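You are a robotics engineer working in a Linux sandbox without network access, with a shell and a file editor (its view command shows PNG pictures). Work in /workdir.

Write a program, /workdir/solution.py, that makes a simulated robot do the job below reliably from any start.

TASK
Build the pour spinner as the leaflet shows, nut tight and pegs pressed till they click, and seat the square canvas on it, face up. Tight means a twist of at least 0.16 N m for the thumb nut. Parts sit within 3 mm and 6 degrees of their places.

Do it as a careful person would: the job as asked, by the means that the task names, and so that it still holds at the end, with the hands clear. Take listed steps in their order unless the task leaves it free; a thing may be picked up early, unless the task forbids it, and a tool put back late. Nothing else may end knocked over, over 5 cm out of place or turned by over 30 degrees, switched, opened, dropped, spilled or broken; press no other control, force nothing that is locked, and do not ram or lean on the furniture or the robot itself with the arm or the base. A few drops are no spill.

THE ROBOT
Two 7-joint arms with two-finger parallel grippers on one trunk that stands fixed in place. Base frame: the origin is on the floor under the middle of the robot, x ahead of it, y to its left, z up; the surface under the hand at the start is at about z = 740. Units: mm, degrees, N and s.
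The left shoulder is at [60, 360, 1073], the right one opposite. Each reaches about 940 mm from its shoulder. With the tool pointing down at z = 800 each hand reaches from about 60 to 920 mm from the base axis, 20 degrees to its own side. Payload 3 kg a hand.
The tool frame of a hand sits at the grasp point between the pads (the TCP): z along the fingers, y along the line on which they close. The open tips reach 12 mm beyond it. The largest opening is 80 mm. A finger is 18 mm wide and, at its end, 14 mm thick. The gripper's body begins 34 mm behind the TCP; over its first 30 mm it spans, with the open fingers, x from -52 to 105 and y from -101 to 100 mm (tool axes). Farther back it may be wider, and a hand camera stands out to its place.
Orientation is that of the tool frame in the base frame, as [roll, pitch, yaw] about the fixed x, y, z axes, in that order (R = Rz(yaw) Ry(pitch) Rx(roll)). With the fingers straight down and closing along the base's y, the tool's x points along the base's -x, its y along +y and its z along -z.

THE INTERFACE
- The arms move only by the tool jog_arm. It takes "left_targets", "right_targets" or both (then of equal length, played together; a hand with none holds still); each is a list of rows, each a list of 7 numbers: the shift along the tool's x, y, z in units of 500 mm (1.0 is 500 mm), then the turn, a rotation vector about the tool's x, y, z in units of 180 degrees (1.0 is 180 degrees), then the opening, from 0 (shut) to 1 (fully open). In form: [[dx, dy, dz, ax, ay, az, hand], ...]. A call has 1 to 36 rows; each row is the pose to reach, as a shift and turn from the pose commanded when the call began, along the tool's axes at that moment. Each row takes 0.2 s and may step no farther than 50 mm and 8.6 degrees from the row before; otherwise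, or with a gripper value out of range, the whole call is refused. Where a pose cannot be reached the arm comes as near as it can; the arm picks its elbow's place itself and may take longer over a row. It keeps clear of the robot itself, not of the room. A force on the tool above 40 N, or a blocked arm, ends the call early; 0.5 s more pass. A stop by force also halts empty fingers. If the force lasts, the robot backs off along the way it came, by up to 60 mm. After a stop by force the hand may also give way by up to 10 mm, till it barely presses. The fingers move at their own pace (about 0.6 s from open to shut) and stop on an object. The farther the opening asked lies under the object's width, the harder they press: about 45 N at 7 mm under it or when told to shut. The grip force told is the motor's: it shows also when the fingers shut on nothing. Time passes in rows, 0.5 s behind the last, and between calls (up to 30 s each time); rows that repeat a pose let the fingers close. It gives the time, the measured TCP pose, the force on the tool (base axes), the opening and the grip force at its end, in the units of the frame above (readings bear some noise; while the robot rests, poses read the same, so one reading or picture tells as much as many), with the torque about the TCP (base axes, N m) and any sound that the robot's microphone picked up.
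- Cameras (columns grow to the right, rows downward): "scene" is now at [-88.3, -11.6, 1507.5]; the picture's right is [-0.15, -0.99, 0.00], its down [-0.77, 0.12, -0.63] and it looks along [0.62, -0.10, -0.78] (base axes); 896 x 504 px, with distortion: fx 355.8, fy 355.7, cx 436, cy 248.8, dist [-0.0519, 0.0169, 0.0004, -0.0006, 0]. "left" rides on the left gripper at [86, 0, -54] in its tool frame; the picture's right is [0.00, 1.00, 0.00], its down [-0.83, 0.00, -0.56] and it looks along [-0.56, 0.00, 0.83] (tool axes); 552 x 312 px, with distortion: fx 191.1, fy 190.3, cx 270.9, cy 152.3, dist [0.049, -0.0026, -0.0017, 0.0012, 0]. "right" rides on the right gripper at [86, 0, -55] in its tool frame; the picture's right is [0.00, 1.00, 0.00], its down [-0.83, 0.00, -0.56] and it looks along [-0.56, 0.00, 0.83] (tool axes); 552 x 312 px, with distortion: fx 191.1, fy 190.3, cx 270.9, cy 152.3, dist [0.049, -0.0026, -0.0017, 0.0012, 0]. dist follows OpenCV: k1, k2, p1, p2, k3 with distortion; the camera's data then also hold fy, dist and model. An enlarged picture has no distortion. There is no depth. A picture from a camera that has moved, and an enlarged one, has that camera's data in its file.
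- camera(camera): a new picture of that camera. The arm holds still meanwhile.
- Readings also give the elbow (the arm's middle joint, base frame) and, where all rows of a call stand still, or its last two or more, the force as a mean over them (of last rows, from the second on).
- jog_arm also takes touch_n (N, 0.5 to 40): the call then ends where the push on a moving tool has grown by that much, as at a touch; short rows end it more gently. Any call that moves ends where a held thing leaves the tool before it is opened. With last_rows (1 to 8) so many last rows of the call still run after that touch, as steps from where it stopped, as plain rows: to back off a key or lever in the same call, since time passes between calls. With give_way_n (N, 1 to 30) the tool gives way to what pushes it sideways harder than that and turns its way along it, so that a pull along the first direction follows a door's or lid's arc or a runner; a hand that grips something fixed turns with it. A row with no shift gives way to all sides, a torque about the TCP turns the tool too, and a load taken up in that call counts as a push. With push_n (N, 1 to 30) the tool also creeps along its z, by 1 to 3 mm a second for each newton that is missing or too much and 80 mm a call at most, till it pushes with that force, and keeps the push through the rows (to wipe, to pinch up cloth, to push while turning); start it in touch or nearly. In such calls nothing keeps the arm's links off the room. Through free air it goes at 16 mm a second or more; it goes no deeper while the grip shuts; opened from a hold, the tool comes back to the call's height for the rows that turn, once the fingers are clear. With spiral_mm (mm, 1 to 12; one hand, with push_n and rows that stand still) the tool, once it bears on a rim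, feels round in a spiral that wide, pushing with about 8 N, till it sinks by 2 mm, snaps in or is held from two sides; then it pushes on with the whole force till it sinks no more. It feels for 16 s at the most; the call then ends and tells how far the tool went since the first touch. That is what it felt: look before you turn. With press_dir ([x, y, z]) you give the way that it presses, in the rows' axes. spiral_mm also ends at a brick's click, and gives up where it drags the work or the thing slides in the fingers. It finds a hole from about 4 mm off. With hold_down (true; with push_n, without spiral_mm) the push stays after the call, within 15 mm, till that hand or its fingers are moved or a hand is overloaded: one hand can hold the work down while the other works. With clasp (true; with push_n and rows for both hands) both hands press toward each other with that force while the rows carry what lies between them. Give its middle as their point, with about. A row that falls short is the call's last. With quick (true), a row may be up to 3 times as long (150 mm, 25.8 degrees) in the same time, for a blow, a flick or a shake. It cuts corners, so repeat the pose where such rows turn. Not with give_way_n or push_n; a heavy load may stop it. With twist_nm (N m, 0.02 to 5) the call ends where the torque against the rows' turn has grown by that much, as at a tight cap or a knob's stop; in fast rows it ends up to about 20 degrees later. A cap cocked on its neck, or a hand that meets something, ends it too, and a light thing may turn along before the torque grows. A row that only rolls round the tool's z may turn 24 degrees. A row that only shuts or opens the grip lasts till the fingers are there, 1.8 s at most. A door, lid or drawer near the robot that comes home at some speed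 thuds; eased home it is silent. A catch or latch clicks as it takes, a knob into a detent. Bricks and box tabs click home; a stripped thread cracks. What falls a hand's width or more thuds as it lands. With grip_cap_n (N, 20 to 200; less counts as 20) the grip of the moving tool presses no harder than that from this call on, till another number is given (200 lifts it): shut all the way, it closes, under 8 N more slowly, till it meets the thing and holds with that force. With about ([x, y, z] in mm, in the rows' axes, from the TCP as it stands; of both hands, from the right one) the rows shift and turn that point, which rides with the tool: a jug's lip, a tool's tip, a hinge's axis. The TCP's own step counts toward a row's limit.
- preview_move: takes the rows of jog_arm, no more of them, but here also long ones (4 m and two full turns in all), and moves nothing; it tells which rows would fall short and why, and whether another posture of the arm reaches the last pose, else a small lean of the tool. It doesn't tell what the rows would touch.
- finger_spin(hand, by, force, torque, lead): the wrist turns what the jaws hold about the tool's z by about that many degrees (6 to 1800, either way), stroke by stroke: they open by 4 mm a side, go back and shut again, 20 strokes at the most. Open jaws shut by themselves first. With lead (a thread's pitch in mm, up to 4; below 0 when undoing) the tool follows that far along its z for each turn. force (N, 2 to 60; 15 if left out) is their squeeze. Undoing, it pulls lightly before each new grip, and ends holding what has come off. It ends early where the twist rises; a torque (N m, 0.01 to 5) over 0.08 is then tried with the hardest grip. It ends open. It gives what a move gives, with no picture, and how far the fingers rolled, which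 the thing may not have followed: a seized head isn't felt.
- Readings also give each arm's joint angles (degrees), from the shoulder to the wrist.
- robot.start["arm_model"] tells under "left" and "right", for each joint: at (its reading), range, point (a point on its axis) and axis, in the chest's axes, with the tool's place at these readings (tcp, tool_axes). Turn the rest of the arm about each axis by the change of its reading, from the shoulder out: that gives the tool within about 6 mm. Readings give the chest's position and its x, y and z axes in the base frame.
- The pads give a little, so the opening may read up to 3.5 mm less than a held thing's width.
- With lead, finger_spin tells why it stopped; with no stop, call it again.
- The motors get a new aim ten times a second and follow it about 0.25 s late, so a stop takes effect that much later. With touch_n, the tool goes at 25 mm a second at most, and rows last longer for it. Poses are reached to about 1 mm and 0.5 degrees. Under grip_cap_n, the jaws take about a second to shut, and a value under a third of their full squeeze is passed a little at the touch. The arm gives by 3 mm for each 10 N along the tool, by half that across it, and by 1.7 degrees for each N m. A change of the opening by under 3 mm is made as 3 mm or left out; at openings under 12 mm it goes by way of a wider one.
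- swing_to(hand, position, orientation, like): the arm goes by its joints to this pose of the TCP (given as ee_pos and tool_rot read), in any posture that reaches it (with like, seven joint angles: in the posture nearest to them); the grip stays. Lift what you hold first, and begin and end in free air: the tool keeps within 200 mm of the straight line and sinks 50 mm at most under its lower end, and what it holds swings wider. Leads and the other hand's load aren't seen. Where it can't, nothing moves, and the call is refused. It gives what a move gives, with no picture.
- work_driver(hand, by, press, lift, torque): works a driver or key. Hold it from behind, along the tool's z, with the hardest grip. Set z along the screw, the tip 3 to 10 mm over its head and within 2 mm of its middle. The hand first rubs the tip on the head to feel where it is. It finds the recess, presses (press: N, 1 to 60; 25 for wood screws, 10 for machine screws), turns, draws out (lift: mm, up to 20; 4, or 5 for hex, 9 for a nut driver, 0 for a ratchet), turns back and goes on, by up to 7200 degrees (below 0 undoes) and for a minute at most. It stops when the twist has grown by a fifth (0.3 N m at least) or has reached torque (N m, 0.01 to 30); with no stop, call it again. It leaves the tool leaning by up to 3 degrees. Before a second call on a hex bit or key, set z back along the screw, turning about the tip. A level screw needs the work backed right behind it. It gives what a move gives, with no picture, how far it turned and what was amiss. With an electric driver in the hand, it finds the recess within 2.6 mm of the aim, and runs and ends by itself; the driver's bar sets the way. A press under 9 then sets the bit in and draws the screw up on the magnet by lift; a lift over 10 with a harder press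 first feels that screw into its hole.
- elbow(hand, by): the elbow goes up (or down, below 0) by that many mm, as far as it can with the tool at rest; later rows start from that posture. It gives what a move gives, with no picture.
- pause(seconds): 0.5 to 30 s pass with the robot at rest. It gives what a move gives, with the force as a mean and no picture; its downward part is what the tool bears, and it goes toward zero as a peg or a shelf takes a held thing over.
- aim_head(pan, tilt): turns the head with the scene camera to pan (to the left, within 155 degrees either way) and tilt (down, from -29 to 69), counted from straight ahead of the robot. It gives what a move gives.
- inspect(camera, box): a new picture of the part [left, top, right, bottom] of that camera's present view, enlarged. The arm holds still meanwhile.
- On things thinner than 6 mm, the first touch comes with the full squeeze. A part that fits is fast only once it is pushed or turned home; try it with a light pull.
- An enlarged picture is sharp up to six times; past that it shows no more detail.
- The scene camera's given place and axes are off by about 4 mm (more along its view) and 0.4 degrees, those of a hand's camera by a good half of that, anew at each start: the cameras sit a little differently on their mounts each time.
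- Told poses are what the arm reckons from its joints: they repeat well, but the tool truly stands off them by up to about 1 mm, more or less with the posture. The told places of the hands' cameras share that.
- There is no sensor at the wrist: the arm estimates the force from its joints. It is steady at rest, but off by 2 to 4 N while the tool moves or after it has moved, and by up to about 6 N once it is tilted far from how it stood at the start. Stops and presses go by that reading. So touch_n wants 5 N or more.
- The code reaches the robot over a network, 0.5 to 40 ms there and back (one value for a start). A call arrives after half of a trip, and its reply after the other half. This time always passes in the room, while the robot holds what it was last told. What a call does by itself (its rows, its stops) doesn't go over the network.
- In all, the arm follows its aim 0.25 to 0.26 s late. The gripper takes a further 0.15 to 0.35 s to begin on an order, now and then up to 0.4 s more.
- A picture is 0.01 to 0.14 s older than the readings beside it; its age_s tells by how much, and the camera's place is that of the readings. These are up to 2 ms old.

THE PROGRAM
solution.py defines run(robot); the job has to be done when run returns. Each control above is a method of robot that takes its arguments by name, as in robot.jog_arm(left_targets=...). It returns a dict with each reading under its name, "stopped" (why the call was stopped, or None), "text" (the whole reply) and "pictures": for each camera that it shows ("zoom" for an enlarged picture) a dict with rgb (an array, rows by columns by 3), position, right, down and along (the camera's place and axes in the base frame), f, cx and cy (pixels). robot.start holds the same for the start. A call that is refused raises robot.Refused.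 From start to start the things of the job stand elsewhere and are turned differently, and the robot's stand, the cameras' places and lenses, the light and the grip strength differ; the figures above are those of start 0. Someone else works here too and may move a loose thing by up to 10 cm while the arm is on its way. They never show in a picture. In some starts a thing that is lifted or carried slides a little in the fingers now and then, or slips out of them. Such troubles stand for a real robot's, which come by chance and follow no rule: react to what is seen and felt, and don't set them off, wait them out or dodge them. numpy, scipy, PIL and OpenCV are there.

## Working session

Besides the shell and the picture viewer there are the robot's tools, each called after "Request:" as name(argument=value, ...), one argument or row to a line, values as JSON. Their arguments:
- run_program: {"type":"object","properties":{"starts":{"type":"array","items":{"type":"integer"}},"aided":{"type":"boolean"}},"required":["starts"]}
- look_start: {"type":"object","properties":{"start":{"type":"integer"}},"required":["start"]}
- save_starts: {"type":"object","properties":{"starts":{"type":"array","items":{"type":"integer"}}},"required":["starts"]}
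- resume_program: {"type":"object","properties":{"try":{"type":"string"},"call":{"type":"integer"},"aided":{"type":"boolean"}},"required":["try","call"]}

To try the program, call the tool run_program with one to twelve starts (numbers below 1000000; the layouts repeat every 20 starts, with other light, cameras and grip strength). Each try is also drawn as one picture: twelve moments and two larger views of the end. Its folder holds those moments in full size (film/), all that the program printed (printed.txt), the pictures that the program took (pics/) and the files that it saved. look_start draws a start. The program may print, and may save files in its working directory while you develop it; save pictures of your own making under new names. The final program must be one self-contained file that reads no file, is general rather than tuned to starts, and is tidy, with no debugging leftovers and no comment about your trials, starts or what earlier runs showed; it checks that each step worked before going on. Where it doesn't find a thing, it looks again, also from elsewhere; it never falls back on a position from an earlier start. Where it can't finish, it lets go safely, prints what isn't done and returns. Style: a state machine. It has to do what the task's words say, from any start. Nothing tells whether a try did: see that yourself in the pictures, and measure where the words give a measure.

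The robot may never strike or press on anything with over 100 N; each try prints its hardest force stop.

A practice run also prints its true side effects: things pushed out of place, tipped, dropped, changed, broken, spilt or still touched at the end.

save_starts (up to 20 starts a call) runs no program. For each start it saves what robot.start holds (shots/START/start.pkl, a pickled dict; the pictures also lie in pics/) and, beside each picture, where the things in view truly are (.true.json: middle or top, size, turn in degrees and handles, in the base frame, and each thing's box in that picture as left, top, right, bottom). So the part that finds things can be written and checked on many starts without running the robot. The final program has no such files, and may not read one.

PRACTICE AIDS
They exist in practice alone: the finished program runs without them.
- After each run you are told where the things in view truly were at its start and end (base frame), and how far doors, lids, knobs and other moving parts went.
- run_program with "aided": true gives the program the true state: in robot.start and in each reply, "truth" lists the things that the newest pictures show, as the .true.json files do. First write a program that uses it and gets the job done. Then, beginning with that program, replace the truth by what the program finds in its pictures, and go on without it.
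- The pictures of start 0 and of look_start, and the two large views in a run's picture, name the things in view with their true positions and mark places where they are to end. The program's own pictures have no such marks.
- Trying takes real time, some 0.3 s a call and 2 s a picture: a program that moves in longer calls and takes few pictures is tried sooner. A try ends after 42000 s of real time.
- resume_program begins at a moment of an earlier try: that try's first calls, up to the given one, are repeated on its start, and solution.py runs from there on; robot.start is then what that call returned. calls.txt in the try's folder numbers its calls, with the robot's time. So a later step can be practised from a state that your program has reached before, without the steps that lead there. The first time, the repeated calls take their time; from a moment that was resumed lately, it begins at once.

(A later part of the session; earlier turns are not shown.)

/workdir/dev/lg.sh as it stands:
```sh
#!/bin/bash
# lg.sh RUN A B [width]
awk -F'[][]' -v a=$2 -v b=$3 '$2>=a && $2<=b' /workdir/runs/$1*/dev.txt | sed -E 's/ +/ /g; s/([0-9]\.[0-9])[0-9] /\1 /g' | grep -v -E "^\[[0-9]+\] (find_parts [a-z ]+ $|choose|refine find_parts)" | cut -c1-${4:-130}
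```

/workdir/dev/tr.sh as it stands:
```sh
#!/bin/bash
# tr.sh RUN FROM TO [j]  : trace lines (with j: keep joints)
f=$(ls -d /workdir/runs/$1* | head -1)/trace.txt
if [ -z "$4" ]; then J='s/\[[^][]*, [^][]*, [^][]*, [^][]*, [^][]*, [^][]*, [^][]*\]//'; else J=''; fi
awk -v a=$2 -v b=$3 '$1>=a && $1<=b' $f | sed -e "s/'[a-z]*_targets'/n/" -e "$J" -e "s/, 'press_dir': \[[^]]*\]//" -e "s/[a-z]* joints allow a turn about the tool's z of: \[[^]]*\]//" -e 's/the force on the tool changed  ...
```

Request:
run_program(
  starts=[216,217,218,219,220,221,222,223,224,225,226,227],
  aided=true,
)

```text
start 216: the program ran to its end; ended at 803 s after 393 calls; force stops 1, the hardest at 40 N; side effects: none; picture: runs/043_start216/film.png
truly, at the start (base frame, mm): thrust ring middle [530.0, 213.0, 746.0], turned -34.0 degrees; slotted hub middle [403.0, -209.0, 754.0], turned -175.0 degrees; blue spinner arm middle [595.0, 104.0, 753.0], turned -5.0 degrees; orange spinner arm middle [621.0, 159.0, 753.0], turned 2.0 degrees; square canvas middle [638.0, -299.0, 783.0], turned -98.0 degrees; thumb nut middle [524.0, -145.0, 747.0], turned 121.0 degrees; canvas peg middle [502.0, 14.0, 752.0], turned 138.0 degrees; canvas peg middle [607.0, 219.0, 752.0], turned 159.0 degrees; canvas peg middle [477.0, -62.0, 752.0], turned 150.0 degrees; canvas peg middle [420.0, -18.0, 752.0], turned -75.0 degrees; long whisk middle [635.0, 283.0, 841.0], turned -90.0 degrees; battery cap middle [510.0, 285.0, 752.0], turned -90.0 degrees; green mixing beaker middle [510.0, 370.0, 779.0], turned -90.0 degrees; whisk holder middle [635.0, 330.0, 814.0], turned -90.0 degrees; red-tipped battery middle [635.0, 335.0, 771.0], turned -90.0 degrees; canvas rest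 middle [638.0, -299.0, 757.0], turned -98.0 degrees
truly, at the end (base frame, mm): thrust ring middle [610.0, -40.0, 770.0], turned -63.0 degrees; slotted hub middle [610.0, -39.0, 790.0], turned 135.0 degrees; blue spinner arm middle [610.0, -40.0, 805.0], turned -45.0 degrees; orange spinner arm middle [609.0, -40.0, 805.0], turned -135.0 degrees; square canvas middle [610.0, -41.0, 837.0], turned -90.0 degrees; thumb nut middle [610.0, -40.0, 817.0], turned -132.0 degrees; canvas peg middle [548.0, 22.0, 823.0], turned 146.0 degrees; canvas peg middle [672.0, -102.0, 823.0], turned 108.0 degrees; canvas peg middle [671.0, 22.0, 823.0], turned 148.0 degrees; canvas peg middle [547.0, -102.0, 823.0], turned -142.0 degrees; green mixing beaker middle [510.0, 370.0, 779.0], turned -90.0 degrees; mixer stand base middle [595.0, 524.0, 764.0], turned -90.0 degrees; mixer arm middle [485.0, 684.0, 750.0], turned -90.0 degrees; long whisk middle [635.0, 283.0, 841.0], turned -90.0 degrees; battery cap middle [510.0, 285.0, 752.0], turned -90.0 degrees; red-tipped battery middle [635.0, 380.0, 771.0], turned -90.0 degrees
steps done 10 cpu 74

start 217: the program ran to its end; ended at 806 s after 408 calls; force stops 0; side effects: none; picture: runs/043_start217/film.png
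truly, at the start (base frame, mm): thrust ring middle [399.0, 107.0, 746.0], turned -52.0 degrees; slotted hub middle [487.0, -195.0, 754.0], turned -102.0 degrees; blue spinner arm middle [745.0, -26.0, 753.0], turned 89.0 degrees; orange spinner arm middle [649.0, 140.0, 753.0], turned 10.0 degrees; square canvas middle [634.0, -283.0, 783.0], turned -88.0 degrees; thumb nut middle [464.0, -39.0, 747.0], turned 29.0 degrees; canvas peg middle [428.0, 213.0, 752.0], turned -70.0 degrees; canvas peg middle [582.0, 75.0, 752.0], turned 117.0 degrees; canvas peg middle [454.0, 111.0, 752.0], turned 85.0 degrees; canvas peg middle [320.0, -206.0, 752.0], turned -168.0 degrees; long whisk middle [635.0, 283.0, 841.0], turned -90.0 degrees; canvas rest middle [634.0, -283.0, 757.0], turned -88.0 degrees; battery cap middle [510.0, 285.0, 752.0], turned -90.0 degrees; green mixing beaker middle [510.0, 370.0, 779.0], turned -90.0 degrees; spinner base middle [610.0, -40.0, 780.0], turned -90.0 degrees; red-tipped battery middle [635.0, 335.0, 771.0], turned -90.0 degrees
truly, at the end (base frame, mm): thrust ring middle [610.0, -40.0, 770.0], turned -23.0 degrees; slotted hub middle [610.0, -40.0, 790.0], turned -46.0 degrees; blue spinner arm middle [610.0, -40.0, 805.0], turned -45.0 degrees; orange spinner arm middle [609.0, -40.0, 805.0], turned -136.0 degrees; square canvas middle [610.0, -40.0, 837.0], turned -91.0 degrees; thumb nut middle [610.0, -40.0, 817.0], turned 165.0 degrees; canvas peg middle [672.0, -102.0, 823.0], turned 132.0 degrees; canvas peg middle [547.0, 22.0, 823.0], turned 146.0 degrees; canvas peg middle [547.0, -101.0, 823.0], turned 30.0 degrees; canvas peg middle [672.0, 21.0, 823.0], turned -147.0 degrees; green mixing beaker middle [510.0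, 370.0, 779.0], turned -90.0 degrees; mixer stand base middle [595.0, 524.0, 764.0], turned -90.0 degrees; mixer arm middle [485.0, 684.0, 750.0], turned -90.0 degrees; long whisk middle [635.0, 283.0, 841.0], turned -90.0 degrees; battery cap middle [510.0, 285.0, 752.0], turned -90.0 degrees; red-tipped battery middle [635.0, 380.0, 771.0], turned -90.0 degrees
steps done 10 cpu 79

start 218: the program ran to its end; ended at 895 s after 455 calls; force stops 0; side effects: none; picture: runs/043_start218/film.png
truly, at the start (base frame, mm): thrust ring middle [450.0, -18.0, 746.0], turned -153.0 degrees; slotted hub middle [438.0, 138.0, 754.0], turned -158.0 degrees; blue spinner arm middle [422.0, 218.0, 753.0], turned 6.0 degrees; orange spinner arm middle [720.0, 175.0, 753.0], turned 76.0 degrees; square canvas middle [625.0, -279.0, 783.0], turned -65.0 degrees; thumb nut middle [440.0, -83.0, 747.0], turned 180.0 degrees; canvas peg middle [566.0, 209.0, 752.0], turned -91.0 degrees; canvas peg middle [716.0, 6.0, 752.0], turned 95.0 degrees; canvas peg middle [455.0, 44.0, 752.0], turned 3.0 degrees; canvas peg middle [444.0, -319.0, 752.0], turned -170.0 degrees; long whisk middle [635.0, 283.0, 841.0], turned -90.0 degrees; green mixing beaker middle [510.0, 370.0, 779.0], turned -90.0 degrees; battery cap middle [510.0, 285.0, 752.0], turned -90.0 degrees; red-tipped battery middle [635.0, 335.0, 771.0], turned -90.0 degrees; whisk holder middle [635.0, 330.0, 814.0], turned -90.0 degrees; red-tipped battery middle [635.0, 380.0, 771.0], turned -90.0 degrees
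truly, at the end (base frame, mm): thrust ring middle [610.0, -40.0, 770.0], turned -168.0 degrees; slotted hub middle [610.0, -39.0, 790.0], turned 134.0 degrees; blue spinner arm middle [611.0, -40.0, 805.0], turned -45.0 degrees; orange spinner arm middle [610.0, -39.0, 805.0], turned 45.0 degrees; square canvas middle [610.0, -40.0, 837.0], turned -91.0 degrees; thumb nut middle [610.0, -40.0, 817.0], turned -74.0 degrees; canvas peg middle [548.0, -101.0, 823.0], turned -124.0 degrees; canvas peg middle [673.0, 22.0, 823.0], turned 46.0 degrees; canvas peg middle [549.0, 23.0, 823.0], turned 145.0 degrees; canvas peg middle [672.0, -102.0, 823.0], turned -88.0 degrees; green mixing beaker middle [510.0, 370.0, 779.0], turned -90.0 degrees; mixer stand base middle [595.0, 524.0, 764.0], turned -90.0 degrees; mixer arm middle [485.0, 684.0, 750.0], turned -90.0 degrees; long whisk middle [635.0, 283.0, 841.0], turned -90.0 degrees; battery cap middle [510.0, 285.0, 752.0], turned -90.0 degrees; red-tipped battery middle [635.0, 380.0, 771.0], turned -90.0 degrees
[221] grasp peg: the part slipped out of the fingers
[362] set_down peg: the part slipped out of the fingers
steps done 10 cpu 99

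start 219: the program ran to its end; ended at 763 s after 382 calls; force stops 0; side effects: none; picture: runs/043_start219/film.png
truly, at the start (base frame, mm): thrust ring middle [383.0, -166.0, 746.0], turned -128.0 degrees; slotted hub middle [546.0, -129.0, 754.0], turned -9.0 degrees; blue spinner arm middle [682.0, 45.0, 753.0], turned -5.0 degrees; orange spinner arm middle [683.0, 136.0, 753.0], turned -165.0 degrees; square canvas middle [618.0, -289.0, 783.0], turned -81.0 degrees; thumb nut middle [444.0, -165.0, 747.0], turned -86.0 degrees; canvas peg middle [480.0, 48.0, 752.0], turned 178.0 degrees; canvas peg middle [487.0, 112.0, 752.0], turned -6.0 degrees; canvas peg middle [502.0, -60.0, 752.0], turned 77.0 degrees; canvas peg middle [398.0, -230.0, 752.0], turned -167.0 degrees; canvas rest middle [618.0, -289.0, 757.0], turned -81.0 degrees; long whisk middle [685.0, 233.0, 841.0], turned -90.0 degrees; battery cap middle [560.0, 235.0, 752.0], turned -90.0 degrees; green mixing beaker middle [560.0, 320.0, 779.0], turned -90.0 degrees; whisk holder middle [685.0, 280.0, 814.0], turned -90.0 degrees; red-tipped battery middle [685.0, 285.0, 771.0], turned -90.0 degrees
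truly, at the end (base frame, mm): thrust ring middle [660.0, -90.0, 770.0], turned -54.0 degrees; slotted hub middle [660.0, -90.0, 790.0], turned -45.0 degrees; blue spinner arm middle [660.0, -91.0, 805.0], turned -45.0 degrees; orange spinner arm middle [660.0, -91.0, 805.0], turned 45.0 degrees; square canvas middle [660.0, -91.0, 837.0], turned -90.0 degrees; thumb nut middle [660.0, -90.0, 817.0], turned 35.0 degrees; canvas peg middle [723.0, -153.0, 823.0], turned 140.0 degrees; canvas peg middle [598.0, -153.0, 823.0], turned -141.0 degrees; canvas peg middle [722.0, -28.0, 823.0], turned -46.0 degrees; canvas peg middle [598.0, -29.0, 823.0], turned -11.0 degrees; mixer arm middle [535.0, 634.0, 750.0], turned -90.0 degrees; green mixing beaker middle [560.0, 320.0, 779.0], turned -90.0 degrees; mixer stand base middle [645.0, 474.0, 764.0], turned -90.0 degrees; canvas rest middle [618.0, -289.0, 757.0], turned -81.0 degrees; battery cap middle [560.0, 235.0, 752.0], turned -90.0 degrees
[197] set_down peg: the part slipped out of the fingers
steps done 10 cpu 78

start 220: the program ran to its end; ended at 802 s after 387 calls; force stops 0; side effects: none; picture: runs/043_start220/film.png
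truly, at the start (base frame, mm): thrust ring middle [392.0, 100.0, 746.0], turned 77.0 degrees; slotted hub middle [373.0, -226.0, 754.0], turned 141.0 degrees; blue spinner arm middle [567.0, 65.0, 753.0], turned -1.0 degrees; orange spinner arm middle [630.0, 115.0, 753.0], turned 3.0 degrees; square canvas middle [630.0, -332.0, 783.0], turned -93.0 degrees; thumb nut middle [488.0, -221.0, 747.0], turned -94.0 degrees; canvas peg middle [662.0, 168.0, 752.0], turned 112.0 degrees; canvas peg middle [356.0, -45.0, 752.0], turned 66.0 degrees; canvas peg middle [722.0, -133.0, 752.0], turned -120.0 degrees; canvas peg middle [461.0, -343.0, 752.0], turned 35.0 degrees; long whisk middle [635.0, 233.0, 841.0], turned -90.0 degrees; canvas rest middle [630.0, -332.0, 757.0], turned -93.0 degrees; spinner base middle [610.0, -90.0, 780.0], turned -90.0 degrees; green mixing beaker middle [510.0, 320.0, 779.0], turned -90.0 degrees; battery cap middle [510.0, 235.0, 752.0], turned -90.0 degrees; red-tipped battery middle [635.0, 285.0, 771.0], turned -90.0 degrees
truly, at the end (base frame, mm): thrust ring middle [610.0, -90.0, 770.0], turned 107.0 degrees; slotted hub middle [610.0, -90.0, 790.0], turned 135.0 degrees; blue spinner arm middle [611.0, -90.0, 805.0], turned 135.0 degrees; orange spinner arm middle [610.0, -90.0, 805.0], turned -135.0 degrees; square canvas middle [610.0, -90.0, 837.0], turned -91.0 degrees; thumb nut middle [610.0, -90.0, 817.0], turned 41.0 degrees; canvas peg middle [549.0, -28.0, 823.0], turned 131.0 degrees; canvas peg middle [548.0, -152.0, 823.0], turned 123.0 degrees; canvas peg middle [672.0, -29.0, 823.0], turned 53.0 degrees; canvas peg middle [673.0, -153.0, 823.0], turned 105.0 degrees; mixer arm middle [485.0, 634.0,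 750.0], turned -90.0 degrees; green mixing beaker middle [510.0, 320.0, 779.0], turned -90.0 degrees; mixer stand base middle [595.0, 474.0, 764.0], turned -90.0 degrees; long whisk middle [635.0, 233.0, 841.0], turned -90.0 degrees; red-tipped battery middle [635.0, 330.0, 771.0], turned -90.0 degrees; canvas rest middle [630.0, -332.0, 757.0], turned -93.0 degrees
steps done 10 cpu 81

start 221: the program ran to its end; ended at 1313 s after 630 calls; force stops 0; side effects: none; picture: runs/043_start221/film.png
truly, at the start (base frame, mm): thrust ring middle [426.0, -182.0, 746.0], turned -27.0 degrees; slotted hub middle [499.0, -421.0, 754.0], turned -130.0 degrees; blue spinner arm middle [608.0, 3.0, 753.0], turned 3.0 degrees; orange spinner arm middle [568.0, 78.0, 753.0], turned 4.0 degrees; square canvas middle [647.0, -412.0, 783.0], turned -89.0 degrees; thumb nut middle [393.0, -326.0, 747.0], turned 157.0 degrees; canvas peg middle [444.0, -33.0, 752.0], turned 119.0 degrees; canvas peg middle [350.0, 16.0, 752.0], turned 69.0 degrees; canvas peg middle [617.0, -282.0, 752.0], turned 164.0 degrees; canvas peg middle [495.0, -263.0, 752.0], turned -26.0 degrees; long whisk middle [635.0, 183.0, 841.0], turned -90.0 degrees; canvas rest middle [647.0, -412.0, 757.0], turned -89.0 degrees; whisk holder middle [635.0, 230.0, 814.0], turned -90.0 degrees; red-tipped battery middle [635.0, 235.0, 771.0], turned -90.0 degrees; battery cap middle [510.0, 185.0, 752.0], turned -90.0 degrees; spinner base middle [610.0, -140.0, 780.0], turned -90.0 degrees
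truly, at the end (base frame, mm): thrust ring middle [610.0, -141.0, 770.0], turned 12.0 degrees; slotted hub middle [610.0, -141.0, 790.0], turned -45.0 degrees; blue spinner arm middle [610.0, -140.0, 805.0], turned -45.0 degrees; orange spinner arm middle [610.0, -141.0, 805.0], turned -135.0 degrees; square canvas middle [647.0, -412.0, 783.0], turned -89.0 degrees; thumb nut middle [610.0, -140.0, 817.0], turned 157.0 degrees; canvas peg middle [672.0, -79.0, 823.0], turned 57.0 degrees; canvas peg middle [548.0, -78.0, 823.0], turned 131.0 degrees; canvas peg middle [458.0, 9.0, 754.0], turned 82.0 degrees; canvas peg middle [495.0, -263.0, 752.0], turned -26.0 degrees; mixer arm middle [485.0, 584.0, 750.0], turned -90.0 degrees; mixer stand base middle [595.0, 425.0, 764.0], turned -90.0 degrees; green mixing beaker middle [510.0, 270.0, 779.0], turned -90.0 degrees; canvas rest middle [647.0, -412.0, 757.0], turned -89.0 degrees; red-tipped battery middle [635.0, 280.0, 771.0], turned -90.0 degrees
[289] offer peg: the part slipped out of the fingers
Not fitted: peg, peg, canvas. Last trouble: the part slipped out of the fingers.
steps done 7 cpu 249

start 222: the program ran to its end; ended at 827 s after 414 calls; force stops 0; side effects: none; picture: runs/043_start222/film.png
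truly, at the start (base frame, mm): thrust ring middle [456.0, 34.0, 746.0], turned 75.0 degrees; slotted hub middle [367.0, -168.0, 754.0], turned -87.0 degrees; blue spinner arm middle [606.0, 94.0, 753.0], turned 3.0 degrees; orange spinner arm middle [719.0, 148.0, 753.0], turned 0.0 degrees; square canvas middle [592.0, -260.0, 783.0], turned -87.0 degrees; thumb nut middle [587.0, 218.0, 747.0], turned 114.0 degrees; canvas peg middle [437.0, 129.0, 752.0], turned 66.0 degrees; canvas peg middle [495.0, 174.0, 752.0], turned 74.0 degrees; canvas peg middle [401.0, 26.0, 752.0], turned -34.0 degrees; canvas peg middle [501.0, -120.0, 752.0], turned 132.0 degrees; long whisk middle [635.0, 283.0, 841.0], turned -90.0 degrees; battery cap middle [510.0, 285.0, 752.0], turned -90.0 degrees; green mixing beaker middle [510.0, 370.0, 779.0], turned -90.0 degrees; red-tipped battery middle [635.0, 335.0, 771.0], turned -90.0 degrees; whisk holder middle [635.0, 330.0, 814.0], turned -90.0 degrees; canvas rest middle [592.0, -260.0, 757.0], turned -87.0 degrees
truly, at the end (base frame, mm): thrust ring middle [611.0, -40.0, 770.0], turned 121.0 degrees; slotted hub middle [610.0, -39.0, 790.0], turned -135.0 degrees; blue spinner arm middle [611.0, -40.0, 805.0], turned 135.0 degrees; orange spinner arm middle [610.0, -40.0, 805.0], turned -135.0 degrees; square canvas middle [610.0, -41.0, 837.0], turned -90.0 degrees; thumb nut middle [610.0, -40.0, 817.0], turned 177.0 degrees; canvas peg middle [673.0, -102.0, 823.0], turned 116.0 degrees; canvas peg middle [672.0, 22.0, 823.0], turned -39.0 degrees; canvas peg middle [548.0, -102.0, 823.0], turned -130.0 degrees; canvas peg middle [549.0, 21.0, 823.0], turned -153.0 degrees; green mixing beaker middle [510.0,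 370.0, 779.0], turned -90.0 degrees; mixer stand base middle [595.0, 525.0, 764.0], turned -90.0 degrees; mixer arm middle [485.0, 684.0, 750.0], turned -90.0 degrees; long whisk middle [635.0, 283.0, 841.0], turned -90.0 degrees; battery cap middle [510.0, 285.0, 752.0], turned -90.0 degrees; red-tipped battery middle [635.0, 380.0, 771.0], turned -90.0 degrees
[186] offer peg: the part slipped out of the fingers
steps done 10 cpu 85

start 223: the program ran to its end; ended at 791 s after 397 calls; force stops 0; side effects: none; picture: runs/043_start223/film.png
truly, at the start (base frame, mm): thrust ring middle [725.0, -84.0, 746.0], turned -39.0 degrees; slotted hub middle [412.0, -371.0, 754.0], turned 147.0 degrees; blue spinner arm middle [597.0, -10.0, 753.0], turned 11.0 degrees; orange spinner arm middle [701.0, 78.0, 753.0], turned -165.0 degrees; square canvas middle [606.0, -396.0, 783.0], turned -69.0 degrees; thumb nut middle [448.0, -39.0, 747.0], turned -128.0 degrees; canvas peg middle [527.0, 83.0, 752.0], turned 8.0 degrees; canvas peg middle [432.0, 81.0, 752.0], turned -125.0 degrees; canvas peg middle [484.0, -135.0, 752.0], turned 180.0 degrees; canvas peg middle [498.0, -201.0, 752.0], turned -71.0 degrees; long whisk middle [635.0, 183.0, 841.0], turned -90.0 degrees; red-tipped battery middle [635.0, 235.0, 771.0], turned -90.0 degrees; whisk holder middle [635.0, 230.0, 814.0], turned -90.0 degrees; red-tipped battery middle [635.0, 280.0, 771.0], turned -90.0 degrees; battery cap middle [510.0, 185.0, 752.0], turned -90.0 degrees; green mixing beaker middle [510.0, 270.0, 779.0], turned -90.0 degrees
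truly, at the end (base frame, mm): thrust ring middle [610.0, -140.0, 770.0], turned 8.0 degrees; slotted hub middle [610.0, -140.0, 790.0], turned -135.0 degrees; blue spinner arm middle [610.0, -140.0, 805.0], turned -45.0 degrees; orange spinner arm middle [610.0, -140.0, 805.0], turned -135.0 degrees; square canvas middle [610.0, -141.0, 837.0], turned -90.0 degrees; thumb nut middle [610.0, -140.0, 817.0], turned -23.0 degrees; canvas peg middle [548.0, -202.0, 823.0], turned -136.0 degrees; canvas peg middle [673.0, -78.0, 823.0], turned -135.0 degrees; canvas peg middle [672.0, -203.0, 823.0], turned 133.0 degrees; canvas peg middle [549.0, -78.0, 823.0], turned 132.0 degrees; mixer arm middle [485.0, 584.0, 750.0], turned -90.0 degrees; mixer stand base middle [595.0, 424.0, 764.0], turned -90.0 degrees; green mixing beaker middle [510.0, 270.0, 779.0], turned -90.0 degrees; canvas rest middle [606.0, -396.0, 757.0], turned -69.0 degrees; red-tipped battery middle [635.0, 280.0, 771.0], turned -90.0 degrees
steps done 10 cpu 79

start 224: the program ran to its end; ended at 951 s after 478 calls; force stops 0; side effects: none; picture: runs/043_start224/film.png
truly, at the start (base frame, mm): thrust ring middle [442.0, 115.0, 746.0], turned 33.0 degrees; slotted hub middle [359.0, -206.0, 754.0], turned -105.0 degrees; blue spinner arm middle [632.0, 27.0, 753.0], turned -5.0 degrees; orange spinner arm middle [622.0, 101.0, 753.0], turned -2.0 degrees; square canvas middle [686.0, -299.0, 783.0], turned -95.0 degrees; thumb nut middle [716.0, 155.0, 747.0], turned 29.0 degrees; canvas peg middle [539.0, -130.0, 752.0], turned -29.0 degrees; canvas peg middle [413.0, -64.0, 752.0], turned -69.0 degrees; canvas peg middle [555.0, -220.0, 752.0], turned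 72.0 degrees; canvas peg middle [521.0, -50.0, 752.0], turned -16.0 degrees; long whisk middle [685.0, 233.0, 841.0], turned -90.0 degrees; battery cap middle [560.0, 235.0, 752.0], turned -90.0 degrees; green mixing beaker middle [560.0, 320.0, 779.0], turned -90.0 degrees; whisk holder middle [685.0, 280.0, 814.0], turned -90.0 degrees; red-tipped battery middle [685.0, 285.0, 771.0], turned -90.0 degrees; canvas rest middle [686.0, -299.0, 757.0], turned -95.0 degrees
truly, at the end (base frame, mm): thrust ring middle [660.0, -90.0, 770.0], turned 82.0 degrees; slotted hub middle [660.0, -90.0, 790.0], turned -136.0 degrees; blue spinner arm middle [660.0, -90.0, 805.0], turned 135.0 degrees; orange spinner arm middle [661.0, -90.0, 805.0], turned 44.0 degrees; square canvas middle [660.0, -90.0, 837.0], turned -91.0 degrees; thumb nut middle [660.0, -90.0, 817.0], turned -63.0 degrees; canvas peg middle [723.0, -28.0, 823.0], turned -128.0 degrees; canvas peg middle [599.0, -27.0, 823.0], turned -43.0 degrees; canvas peg middle [722.0, -152.0, 823.0], turned 123.0 degrees; canvas peg middle [598.0, -151.0, 823.0], turned -136.0 degrees; mixer arm middle [535.0, 634.0, 750.0], turned -90.0 degrees; green mixing beaker middle [560.0, 320.0, 779.0], turned -90.0 degrees; mixer stand base middle [645.0, 474.0, 764.0], turned -90.0 degrees; battery cap middle [560.0, 235.0, 752.0], turned -90.0 degrees
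[162] grasp nut: the part slipped out of the fingers
[183] grasp nut: the part slipped out of the fingers
steps done 10 cpu 106

start 225: the program ran to its end; ended at 719 s after 352 calls; force stops 1, the hardest at 40 N; side effects: none; picture: runs/043_start225/film.png
truly, at the start (base frame, mm): thrust ring middle [513.0, 107.0, 746.0], turned -169.0 degrees; slotted hub middle [436.0, -265.0, 754.0], turned -165.0 degrees; blue spinner arm middle [686.0, 3.0, 753.0], turned -3.0 degrees; orange spinner arm middle [740.0, 90.0, 753.0], turned 2.0 degrees; square canvas middle [712.0, -378.0, 783.0], turned -120.0 degrees; thumb nut middle [594.0, 78.0, 747.0], turned 9.0 degrees; canvas peg middle [498.0, -124.0, 752.0], turned 50.0 degrees; canvas peg middle [522.0, -208.0, 752.0], turned 88.0 degrees; canvas peg middle [490.0, -54.0, 752.0], turned 15.0 degrees; canvas peg middle [551.0, -81.0, 752.0], turned -4.0 degrees; long whisk middle [735.0, 183.0, 841.0], turned -90.0 degrees; battery cap middle [610.0, 185.0, 752.0], turned -90.0 degrees; green mixing beaker middle [610.0, 270.0, 779.0], turned -90.0 degrees; canvas rest middle [712.0, -378.0, 757.0], turned -120.0 degrees; red-tipped battery middle [735.0, 235.0, 771.0], turned -90.0 degrees; whisk holder middle [735.0, 230.0, 814.0], turned -90.0 degrees
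truly, at the end (base frame, mm): thrust ring middle [710.0, -139.0, 770.0], turned -127.0 degrees; slotted hub middle [710.0, -139.0, 790.0], turned 135.0 degrees; blue spinner arm middle [710.0, -140.0, 805.0], turned 135.0 degrees; orange spinner arm middle [710.0, -140.0, 805.0], turned -135.0 degrees; square canvas middle [709.0, -140.0, 837.0], turned -90.0 degrees; thumb nut middle [710.0, -140.0, 817.0], turned 106.0 degrees; canvas peg middle [648.0, -202.0, 823.0], turned 46.0 degrees; canvas peg middle [648.0, -78.0, 823.0], turned 143.0 degrees; canvas peg middle [772.0, -202.0, 823.0], turned 136.0 degrees; canvas peg middle [772.0, -78.0, 823.0], turned 49.0 degrees; mixer arm middle [585.0, 584.0, 750.0], turned -90.0 degrees; green mixing beaker middle [610.0, 270.0, 779.0], turned -90.0 degrees; mixer stand base middle [695.0, 425.0, 764.0], turned -90.0 degrees
steps done 10 cpu 71

start 226: the program ran to its end; ended at 857 s after 430 calls; force stops 0; side effects: none; picture: runs/043_start226/film.png
truly, at the start (base frame, mm): thrust ring middle [491.0, 193.0, 746.0], turned 173.0 degrees; slotted hub middle [478.0, -109.0, 754.0], turned 28.0 degrees; blue spinner arm middle [621.0, 106.0, 753.0], turned 6.0 degrees; orange spinner arm middle [344.0, -21.0, 753.0], turned 64.0 degrees; square canvas middle [590.0, -284.0, 783.0], turned -89.0 degrees; thumb nut middle [737.0, -23.0, 747.0], turned 27.0 degrees; canvas peg middle [448.0, 104.0, 752.0], turned 17.0 degrees; canvas peg middle [605.0, 180.0, 752.0], turned -99.0 degrees; canvas peg middle [602.0, 57.0, 752.0], turned 180.0 degrees; canvas peg middle [453.0, -312.0, 752.0], turned 132.0 degrees; canvas rest middle [590.0, -284.0, 757.0], turned -89.0 degrees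; long whisk middle [635.0, 283.0, 841.0], turned -90.0 degrees; green mixing beaker middle [510.0, 370.0, 779.0], turned -90.0 degrees; battery cap middle [510.0, 285.0, 752.0], turned -90.0 degrees; spinner base middle [610.0, -40.0, 780.0], turned -90.0 degrees; red-tipped battery middle [635.0, 335.0, 771.0], turned -90.0 degrees
truly, at the end (base frame, mm): thrust ring middle [610.0, -40.0, 770.0], turned -172.0 degrees; slotted hub middle [610.0, -39.0, 790.0], turned -45.0 degrees; blue spinner arm middle [610.0, -40.0, 805.0], turned -45.0 degrees; orange spinner arm middle [610.0, -40.0, 805.0], turned 44.0 degrees; square canvas middle [610.0, -40.0, 837.0], turned -91.0 degrees; thumb nut middle [610.0, -40.0, 817.0], turned 22.0 degrees; canvas peg middle [549.0, 23.0, 823.0], turned 140.0 degrees; canvas peg middle [547.0, -101.0, 823.0], turned 53.0 degrees; canvas peg middle [673.0, 22.0, 823.0], turned 33.0 degrees; canvas peg middle [672.0, -102.0, 823.0], turned 102.0 degrees; green mixing beaker middle [510.0, 370.0, 779.0], turned -90.0 degrees; mixer stand base middle [595.0, 524.0, 764.0], turned -90.0 degrees; mixer arm middle [485.0, 684.0, 750.0], turned -90.0 degrees; long whisk middle [635.0, 283.0, 841.0], turned -90.0 degrees; battery cap middle [510.0, 285.0, 752.0], turned -90.0 degrees; red-tipped battery middle [635.0, 380.0, 771.0], turned -90.0 degrees
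[73] set_down nut: the part slipped out of the fingers
steps done 10 cpu 84

start 227: the program ran to its end; ended at 836 s after 417 calls; force stops 0; side effects: none; picture: runs/043_start227/film.png
truly, at the start (base frame, mm): thrust ring middle [393.0, -126.0, 746.0], turned 87.0 degrees; slotted hub middle [426.0, 4.0, 754.0], turned 142.0 degrees; blue spinner arm middle [628.0, 9.0, 753.0], turned -4.0 degrees; orange spinner arm middle [684.0, 97.0, 753.0], turned 6.0 degrees; square canvas middle [624.0, -398.0, 783.0], turned -74.0 degrees; thumb nut middle [667.0, -255.0, 747.0], turned 140.0 degrees; canvas peg middle [452.0, -199.0, 752.0], turned 43.0 degrees; canvas peg middle [336.0, 41.0, 752.0], turned 83.0 degrees; canvas peg middle [530.0, -289.0, 752.0], turned 151.0 degrees; canvas peg middle [386.0, -210.0, 752.0], turned -160.0 degrees; canvas rest middle [624.0, -398.0, 757.0], turned -74.0 degrees; long whisk middle [635.0, 183.0, 841.0], turned -90.0 degrees; spinner base middle [610.0, -140.0, 780.0], turned -90.0 degrees; battery cap middle [510.0, 185.0, 752.0], turned -90.0 degrees; whisk holder middle [635.0, 230.0, 814.0], turned -90.0 degrees; red-tipped battery middle [635.0, 235.0, 771.0], turned -90.0 degrees
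truly, at the end (base frame, mm): thrust ring middle [610.0, -140.0, 770.0], turned 134.0 degrees; slotted hub middle [610.0, -139.0, 790.0], turned 135.0 degrees; blue spinner arm middle [610.0, -140.0, 805.0], turned -45.0 degrees; orange spinner arm middle [610.0, -139.0, 805.0], turned 45.0 degrees; square canvas middle [609.0, -140.0, 837.0], turned -90.0 degrees; canvas peg middle [671.0, -202.0, 823.0], turned -7.0 degrees; canvas peg middle [548.0, -77.0, 823.0], turned 125.0 degrees; canvas peg middle [672.0, -77.0, 823.0], turned 22.0 degrees; canvas peg middle [547.0, -201.0, 823.0], turned 43.0 degrees; mixer arm middle [485.0, 584.0, 750.0], turned -90.0 degrees; mixer stand base middle [595.0, 424.0, 764.0], turned -90.0 degrees; green mixing beaker middle [510.0, 270.0, 779.0], turned -90.0 degrees; canvas rest middle [624.0, -398.0, 757.0], turned -74.0 degrees; red-tipped battery middle [635.0, 280.0, 771.0], turned -90.0 degrees
steps done 10 cpu 83
```

```bash
cd /workdir; for s in 216 225; do n=$(grep "passed its limit" runs/043_start$s/trace.txt | head -1 | cut -d' ' -f1); sh dev/tr.sh 043_start$s $((n-3)) $((n+2)) | cut -c1-230; sh dev/lg.sh 043_start$s $((n-4)) $((n+2)) 160; echo; done; grep "==\|TROUBLE" runs/043_start221/dev.txt | awk -F'[][]' '$2>=280' | cut -c1-130 | head -70
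```

```text
72 116.2 jog r {n: 3} [524.0,-146.2,809.6] [180.0,0.1,-89.8] [0.3,1.0,-1.7] 29.2 26.4 
73 120.2 jog r {n: 15} [379.7,75.6,780.3] [180.0,0.0,-79.7] [0.1,-0.5,-0.4] 29.2 26.7 
74 121.2 pause r {seconds: 0.5} [379.6,75.4,780.0] [180.0,0.0,-79.7] [0.1,-0.5,-0.7] 29.2 26.8 
75 123.8 jog r {n: 9,touch_n: 6} [380.3,75.4,754.0] [-179.9,0.1,-79.6] [0.4,-0.6,-0.2] 29.2 26.4 | stops so far: 1,the hardest at 40 N | stopped in row 9 (right hand): the force on the tool passed its limit at 40 N (the readings a
76 125.8 jog r {n: 3} [380.3,75.3,754.0] [-179.9,0.1,-79.7] [0.5,-0.9,-0.1] 51.1 0.0 | stops so far: 1,the hardest at 40 N
77 126.9 jog r {n: 3} [380.4,74.8,809.1] [-179.9,0.1,-79.7] [-0.6,0.5,-0.8] 51.1 0.0 | stops so far: 1,the hardest at 40 N
[72] == set_down nut 
[77] == next_step nut 
[77] == approach peg [462.0 -56.0 752.44] rv[ 23.8 87.7 -23.8]

199 None inspect r {camera: right,box: [189,116,350,207]} 
200 477.0 jog r {n: 3} [434.2,28.8,787.2] [-179.9,-0.1,-104.8] [0.6,-0.7,-1.6] 34.8 0.2 
201 479.1 jog r {n: 8,touch_n: 8} [433.6,29.0,754.8] [-179.9,-0.1,-104.8] [0.3,0.3,0.0] 34.8 0.1 
202 480.6 jog r {n: 5} [433.8,29.1,754.8] [-179.8,0.0,-104.8] [1.1,0.7,-1.3] 23.4 20.0 | stops so far: 1,the hardest at 40 N | stopped in row 4 (right hand): the force on the tool passed its limit at 40 N (the readings are from af
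203 481.7 jog r {n: 3} [433.8,28.0,810.2] [-179.8,0.0,-104.9] [1.5,0.6,-1.6] 23.1 41.3 | stops so far: 1,the hardest at 40 N
204 485.1 jog r {n: 14} [646.9,-77.1,855.3] [-180.0,0.0,-45.2] [-1.6,0.7,-2.1] 23.1 41.0 | stops so far: 1,the hardest at 40 N
[199] find_parts peg 0.9 [434. 29. 756.] t0
[199] refine_any locate peg s=0.9 [433.5 28.7 740.95] rv[0. 0. 0.]
[199] == grasp peg [433.5 28.7 740.95] rv[0. 0. 0.]
[203] == offer peg 

[281] == next_step peg 
[281] == approach peg [457.72   8.64 740.27] rv[  0.    0.  -80.1]
[284] == grasp peg [457.8    8.04 740.21] rv[-0.  0.  0.]
[288] == offer peg 
[289] TROUBLE the part slipped out of the fingers
[289] == recover peg 
[293] == review peg 
[298] == search peg 
[303] == next_step peg 
[303] == approach peg [489.89 -89.74 740.26] rv[ 0.  0. -0.]
[306] == grasp peg [491.96 -88.26 740.37] rv[ 0.  0. -0.]
[310] == set_down peg 
[315] == next_step peg 
[315] == approach peg [458.56   5.54 740.27] rv[0.  0.  0.2]
[318] == grasp peg [459.     5.8  740.34] rv[0.  0.  0.2]
[322] == set_down peg 
[327] == next_step peg 
[327] == approach peg [458.4    5.6  740.27] rv[0.  0.  0.1]
[330] == grasp peg [457.25   5.29 740.42] rv[ 0.  0. -0.]
[334] == set_down peg 
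[339] == next_step peg 
[339] == approach peg [457.88   5.49 740.27] rv[0.  0.  0.1]
[342] == grasp peg [457.8    5.18 740.33] rv[ 0.  0. -0.]
[346] == set_down peg 
[351] == next_step peg 
[351] == approach peg [458.7    6.88 740.27] rv[0. 0. 0.]
[354] == grasp peg [458.49   6.34 740.29] rv[0. 0. 0.]
[358] == set_down peg 
[363] == next_step peg 
[363] == approach peg [457.49   6.24 740.27] rv[0. 0. 0.]
[366] == grasp peg [457.91   5.88 740.34] rv[0. 0. 0.]
[370] == set_down peg 
[375] == next_step peg 
[375] == approach peg [457.51   5.91 740.27] rv[0. 0. 0.]
[378] == grasp peg [457.66   6.49 740.35] rv[ 0.  0. -0.]
[382] == set_down peg 
[387] == next_step peg 
[387] == approach peg [458.36   5.79 740.27] rv[ 0.   0.  -0.1]
[390] == grasp peg [458.29   6.45 740.32] rv[ 0.   0.  -0.1]
[394] == set_down peg 
[399] == next_step peg 
[399] == approach peg [458.19   5.95 740.27] rv[ 0.   0.  -0.2]
[402] == grasp peg [458.24   6.07 740.35] rv[0. 0. 0.]
[406] == set_down peg 
[411] == next_step peg 
[411] == approach peg [458.34   5.68 740.27] rv[0.  0.  0.3]
[414] == grasp peg [458.01   5.62 740.36] rv[ 0.  0. -0.]
[418] == set_down peg 
[423] == next_step peg 
[423] == approach peg [458.11   5.83 740.27] rv[0.  0.  0.2]
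[426] == grasp peg [458.43   5.67 740.33] rv[0. 0. 0.]
[430] == set_down peg 
[435] == next_step peg 
[435] == approach peg [458.41   5.87 740.27] rv[0.  0.  0.1]
[438] == grasp peg [458.02   5.24 740.39] rv[ 0.  0. -0.]
[442] == set_down peg 
[447] == next_step peg 
[447] == approach peg [457.69   6.42 740.27] rv[0.  0.  0.2]
[450] == grasp peg [457.5    7.26 740.29] rv[0. 0. 0.]
[454] == set_down peg 
[459] == next_step peg 
[459] == approach peg [457.97   6.54 740.27] rv[0.  0.  0.2]
[462] == grasp peg [458.69   6.45 740.36] rv[0.  0.  0.2]
[466] == set_down peg 
[471] == next_step peg 
[471] == approach peg [458.28   6.25 740.27] rv[0.  0.  0.2]
[474] == grasp peg [457.76   6.62 740.33] rv[0.  0.  0.2]
[478] == set_down peg 
[483] == next_step peg 
[483] == approach peg [458.3    5.94 740.27] rv[0.  0.  0.1]
```

```bash
cd /workdir && sed -n 66,260p src/58_plan.py
```

```text
def clear_of_bench(tool, opening, z):
    return tool.raised(max(0.0, z + 1.8 - tool(hand_cloud(opening))[:, 2].min()))


def twist_cost(arm, start, goal):
    yaw = arm.chain.attitude(goal)[0]
    return max(0.0, abs(yaw - arm.chain.easy_yaw(goal.p)) - 90) / 30 + abs(yaw - arm.chain.attitude(start)[0]) / 120


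def reach_cost(arm, joints, tool, terrain):
    """What it costs to come down to a pose from a posture, and the posture that the arm then has."""
    postures = arm.chain.follow(joints, tool.raised(HOVER), tool)
    if postures is None:
        return math.inf, None
    _, points, axes = arm.chain.forward(postures[-1])
    wrist = points[5] + np.outer((-70, 0, 70), axes[5])
    slack = min(map(arm.chain.slack, postures[len(postures) // 3:]))
    if slack < 3 or max(terrain.lift(wrist - 62 * UP, 22), terrain.lift(wrist - 35 * UP, 56)) > 0:
        return math.inf, None
    return max(0.0, 20 - slack) / 4, postures[-1]


def cheapest(options, finish):
    """The best of options, each led by a cost to which finish(option) may only add."""
    best = None
    for option in sorted(options, key=lambda option: option[0]):
        if option[0] >= (math.inf if best is None else best[0] - 0.3):
            break
        finished = finish(option)
        if finished[0] < (math.inf if best is None else best[0]):
            best = finished
    return best


class Planner:
    """Chooses how to take or push one part, and where to set it down if it cannot be fitted straight away."""

    def __init__(self, bench, part, fitter, also=()):
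        self.bench, self.part, self.fitter = bench, part, fitter
        self.terrain, self.ground = bench.terrain(part, also), bench.ground(part)

    @cached_property
    def spots(self):
        return self.bench.free_spots(self.terrain, self.fitter.chain.shoulder)

    def crowding(self, tool, opening, tuck):
        hand = tool(hand_cloud(opening))
        cost = self.terrain.crowding(hand - tuck * tool.R[:, 2])
        if tuck and cost < math.inf:
            high = hand[:, 2] > self.bench.z + HEADROOM
            return 3 + max(cost, self.terrain.crowding(hand[high]), self.ground.crowding(hand))
        return cost

    def awkwardness(self, part):
        """What it would cost the fitter, beyond the usual, to take a part again to fit it or to stand it up."""
        arm, upright, options = self.fitter, part.pose.tilt < 45, []
        if upright:
            part = Thing(part.kind, level(part.pose.p, part.pose.yaw).at_height(self.bench.z))
        for cost, grasp, *_ in self.grasps_of(part, PITCHES[:1] if upright else PITCHES):
            if fit_to_mount(part, grasp) if upright else righting(part, grasp.inv() @ part.pose):
                options.append((cost, grasp))
        best = cheapest(options, lambda option: [option[0] + reach_cost(arm, arm.joints, option[1], self.terrain)[0]])
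        return np.clip(best[0] - 3 if best else math.inf, 0, DETOUR_COST)

    def release(self, arm, joints, grasp, grip, width, foresight=True):
        """The cost of the best pose for setting the held part down, and that pose."""
        def finish(option):
            cost, pose = option
            cost += reach_cost(arm, joints, pose, self.terrain)[0]
            if foresight and cost < math.inf:
                cost += self.awkwardness(Thing(self.part.kind, pose @ grip))
            return cost, pose

        rights, options = righting(self.part, grip), []
        held = Pose(R=fingers_down(0) @ turn(rights[1])) if rights else grasp
        body = np.vstack([hand_cloud(width + 2 * JAW_PLAY), grip(self.part.shape.cloud)])
        for spin in range(0, 360, 20):
            tool = held.turned(turn(UP * spin))
            part = tool @ grip
            foot = vec(*part(self.part.shape.middle)[:2], part(self.part.shape.corners)[:, 2].min() - 0.3)
            tool = clear_of_bench(tool.shifted(-foot), width, 0)
            for rank, spot in enumerate(self.spots):
                pose = tool.shifted(spot)
                cost = 0.4 * rank + self.terrain.crowding(pose(body)) + twist_cost(arm, grasp, pose)
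                if part.tilt > 45:
                    off = wrap(bearing(part.R[:, 2]) - bearing(self.fitter.chain.shoulder - spot))
                    cost += max(0.0, abs(off) - 40) / 10
                options.append((cost, pose))
        return cheapest(options, finish) or (math.inf, None)

    def grasps(self):
        """The poses in which the hand has room to take the part: a cost, the pose, the tuck and the width."""
        return ((extra + cost, *grasp) for extra, handle in handles(self.part)
                for cost, *grasp in self.grasps_of(handle, PITCHES + ROLLS * handle.stray))

    def grasps_of(self, handle, leans):
        cloud, stray = handle.pose(handle.shape.cloud), handle.stray
        floor = max(self.bench.z, cloud[:, 2].min())
        for (cost, point, yaw), lean in product(holds(handle), leans):
            between_pads = cloud[np.abs((cloud - point) @ heading(yaw)) < 17]
            R, width = fingers_down(yaw) @ turn(lean), round(np.ptp(between_pads @ heading(yaw + 90)))
            deep = clear_of_bench(Pose(point - PAD_MIDDLE * R[:, 2], R), width + JAW_PLAY, floor)
            crowding, rise, tuck = min((self.crowding(deep.raised(rise), width + JAW_PLAY, tuck) + rise, rise, tuck)
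                                       for rise, tuck in product((0, SHALLOW_GRASP), TUCKS[:1 + stray]))
            if crowding < math.inf and deep.raised(rise).inv()(point)[2] < FINGERTIP - 2:
                yield cost + crowding + abs(lean[0]) / 4, deep.raised(rise), tuck, width

    def plan(self, arms, shift, dislike):
        """The best plan, or None. With shift, the part is set down elsewhere in any case."""
        options, part = [], self.part
        for (cost, grasp, tuck, width), arm in product(self.grasps(), arms):
            cost += dislike(grasp) + twist_cost(arm, arm.aim, grasp) + HELPER_COST * (arm is not self.fitter)
            direct = fit_to_mount(part, grasp) and arm is self.fitter and not shift
            rights = part.pose.tilt > 45 and righting(part, grasp.inv() @ part.pose)
            if rights:
                cost += max(0.0, rights[0] - 11) / 6
            elif not direct:
                cost += DETOUR_COST + (180 - grasp.tilt) / 20
            options.append((cost, arm, grasp, tuck, width, direct))
        return cheapest(options, self.finish)

    def finish(self, option):
        cost, arm, grasp, tuck, width, direct = option
        strain, joints = reach_cost(arm, arm.joints, grasp, self.terrain)
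        if direct or joints is None:
            return Plan(cost + strain, arm, grasp, tuck, width, None)
        further, release = self.release(arm, joints, grasp, grasp.inv() @ self.part.pose, width, foresight=False)
        return Plan(cost + strain + max(0.0, further - 2), arm, grasp, tuck, width, release)

    def behind(self, way):
        """The poses in which the shut fingers stand just behind the part, each with a cost."""
        part, hand, across = self.part, hand_cloud(0), np.cross(UP, way)
        cloud, everything = part.pose(part.shape.cloud), self.bench.terrain()
        for aside in (0, -0.22, 0.22):
            lane = part.middle + across * aside * np.ptp(cloud @ across)
            rear = cloud[np.abs((cloud - lane) @ across) < 14]
            rear = rear[rear @ way < (rear @ way).min() + 10]
            lane += way * ((rear - lane) @ way).min() + UP * (rear[:, 2].mean() - lane[2])
            for yaw, lean in product(range(0, 360, 30), PITCHES + ROLLS):
                tool = Pose(lane, fingers_down(bearing(way) + yaw) @ turn(lean)).backed(FINGERTIP / 2)
                for rise in (0, SHALLOW_GRASP):
                    start = clear_of_bench(tool, 0, self.bench.z + 1).raised(rise)
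                    low = start(hand)[(hand[:, 2] > -20) & (start(hand)[:, 2] < rear[:, 2].max() + 2)]
                    if low[:, 2].min(initial=math.inf) < rear[:, 2].max() - 6:
                        start = start.shifted(-way * (((low - lane) @ way).max() + 5))
                        if everything.lift(start(hand[hand[:, 2] < -30]), 0) <= 0:
                            yield 12 * abs(aside) + rise / 3 + norm(lean) / 20 + abs(wrap(yaw, 90)) / 20, start

    def stroke(self, arms, yaws, lengths):
        """The best push, by one of the bearings and lengths, that brings the part toward open bench; or None."""
        def finish(stroke):
            crowding = max(self.crowding(stroke.start.toward(stroke.end, k / 8), 0, stroke.tuck) for k in range(9))
            strain = crowding < math.inf and sum(reach_cost(stroke.arm, stroke.arm.joints, pose, self.terrain)[0]
                                                 for pose in (stroke.start, stroke.end))
            return stroke._replace(cost=stroke.cost + crowding / 3 + strain)

        room, options = self.bench.room(self.terrain), []
        for way, length in product(map(heading, yaws), lengths):
            goal = self.part.middle + way * length
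            if (goal - self.bench.base.pose.p > AREA_END - 50)[:2].any():
                continue
            if all(self.ground.lift(self.part.corners + way * along, 0) < 5 for along in np.arange(length, 8, -12)):
                cramped = (80 - min(80, room[tuple(cells_of(goal[None])[0])])) / 5 + norm(goal - self.spots[0]) / 50
                options += [Stroke(cramped + cost + twist_cost(arm, arm.aim, start), arm, start, tuck,
                                   start.shifted(way * (length + 5)))
                            for (cost, start), tuck in product(self.behind(way), TUCKS)
                            if self.crowding(start, 0, tuck) < math.inf for arm in arms]
        return cheapest(options, finish)


# ------------------------------------------------------------------ getting hold of the canvas

# The canvas is pinched at its -x edge, with one finger under it. Hold is the hand's pose in the canvas's frame.
# The hand goes from beside that edge to where its lower finger is under it, and on to where it pinches.
# Slant is the share of that way in which it moves along its fingers, like a shovel, rather than along the canvas.
Scoop = namedtuple("Scoop", "cost canvas hold slant beside under pinch", defaults=[0, None, None, None])
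SLIDING_SLOPE = 24.0


def edge_hold(along, flip):
    axes = np.array([[0.0, 0, 1], [1, 0, 0], [0, 1, 0]]) @ turn(UP * flip)
    return Pose((11 - CANVAS_HALF, along, CANVAS_THICKNESS / 2), axes)


def edges_of(canvas):
    """The canvas's frame for each of its edges, with a cost. The handiest edge is the one to the right."""
    frames = [canvas @ level((0, 0, 0), spin) for spin in range(0, 360, 90)]
    return [(abs(wrap(frame.yaw - 80)) / 15, frame) for frame in frames]


def plan_scoop(arm, options, support, terrain):
    """The best of several ways to take the canvas off the points support, or to lay it on them; or None.
```

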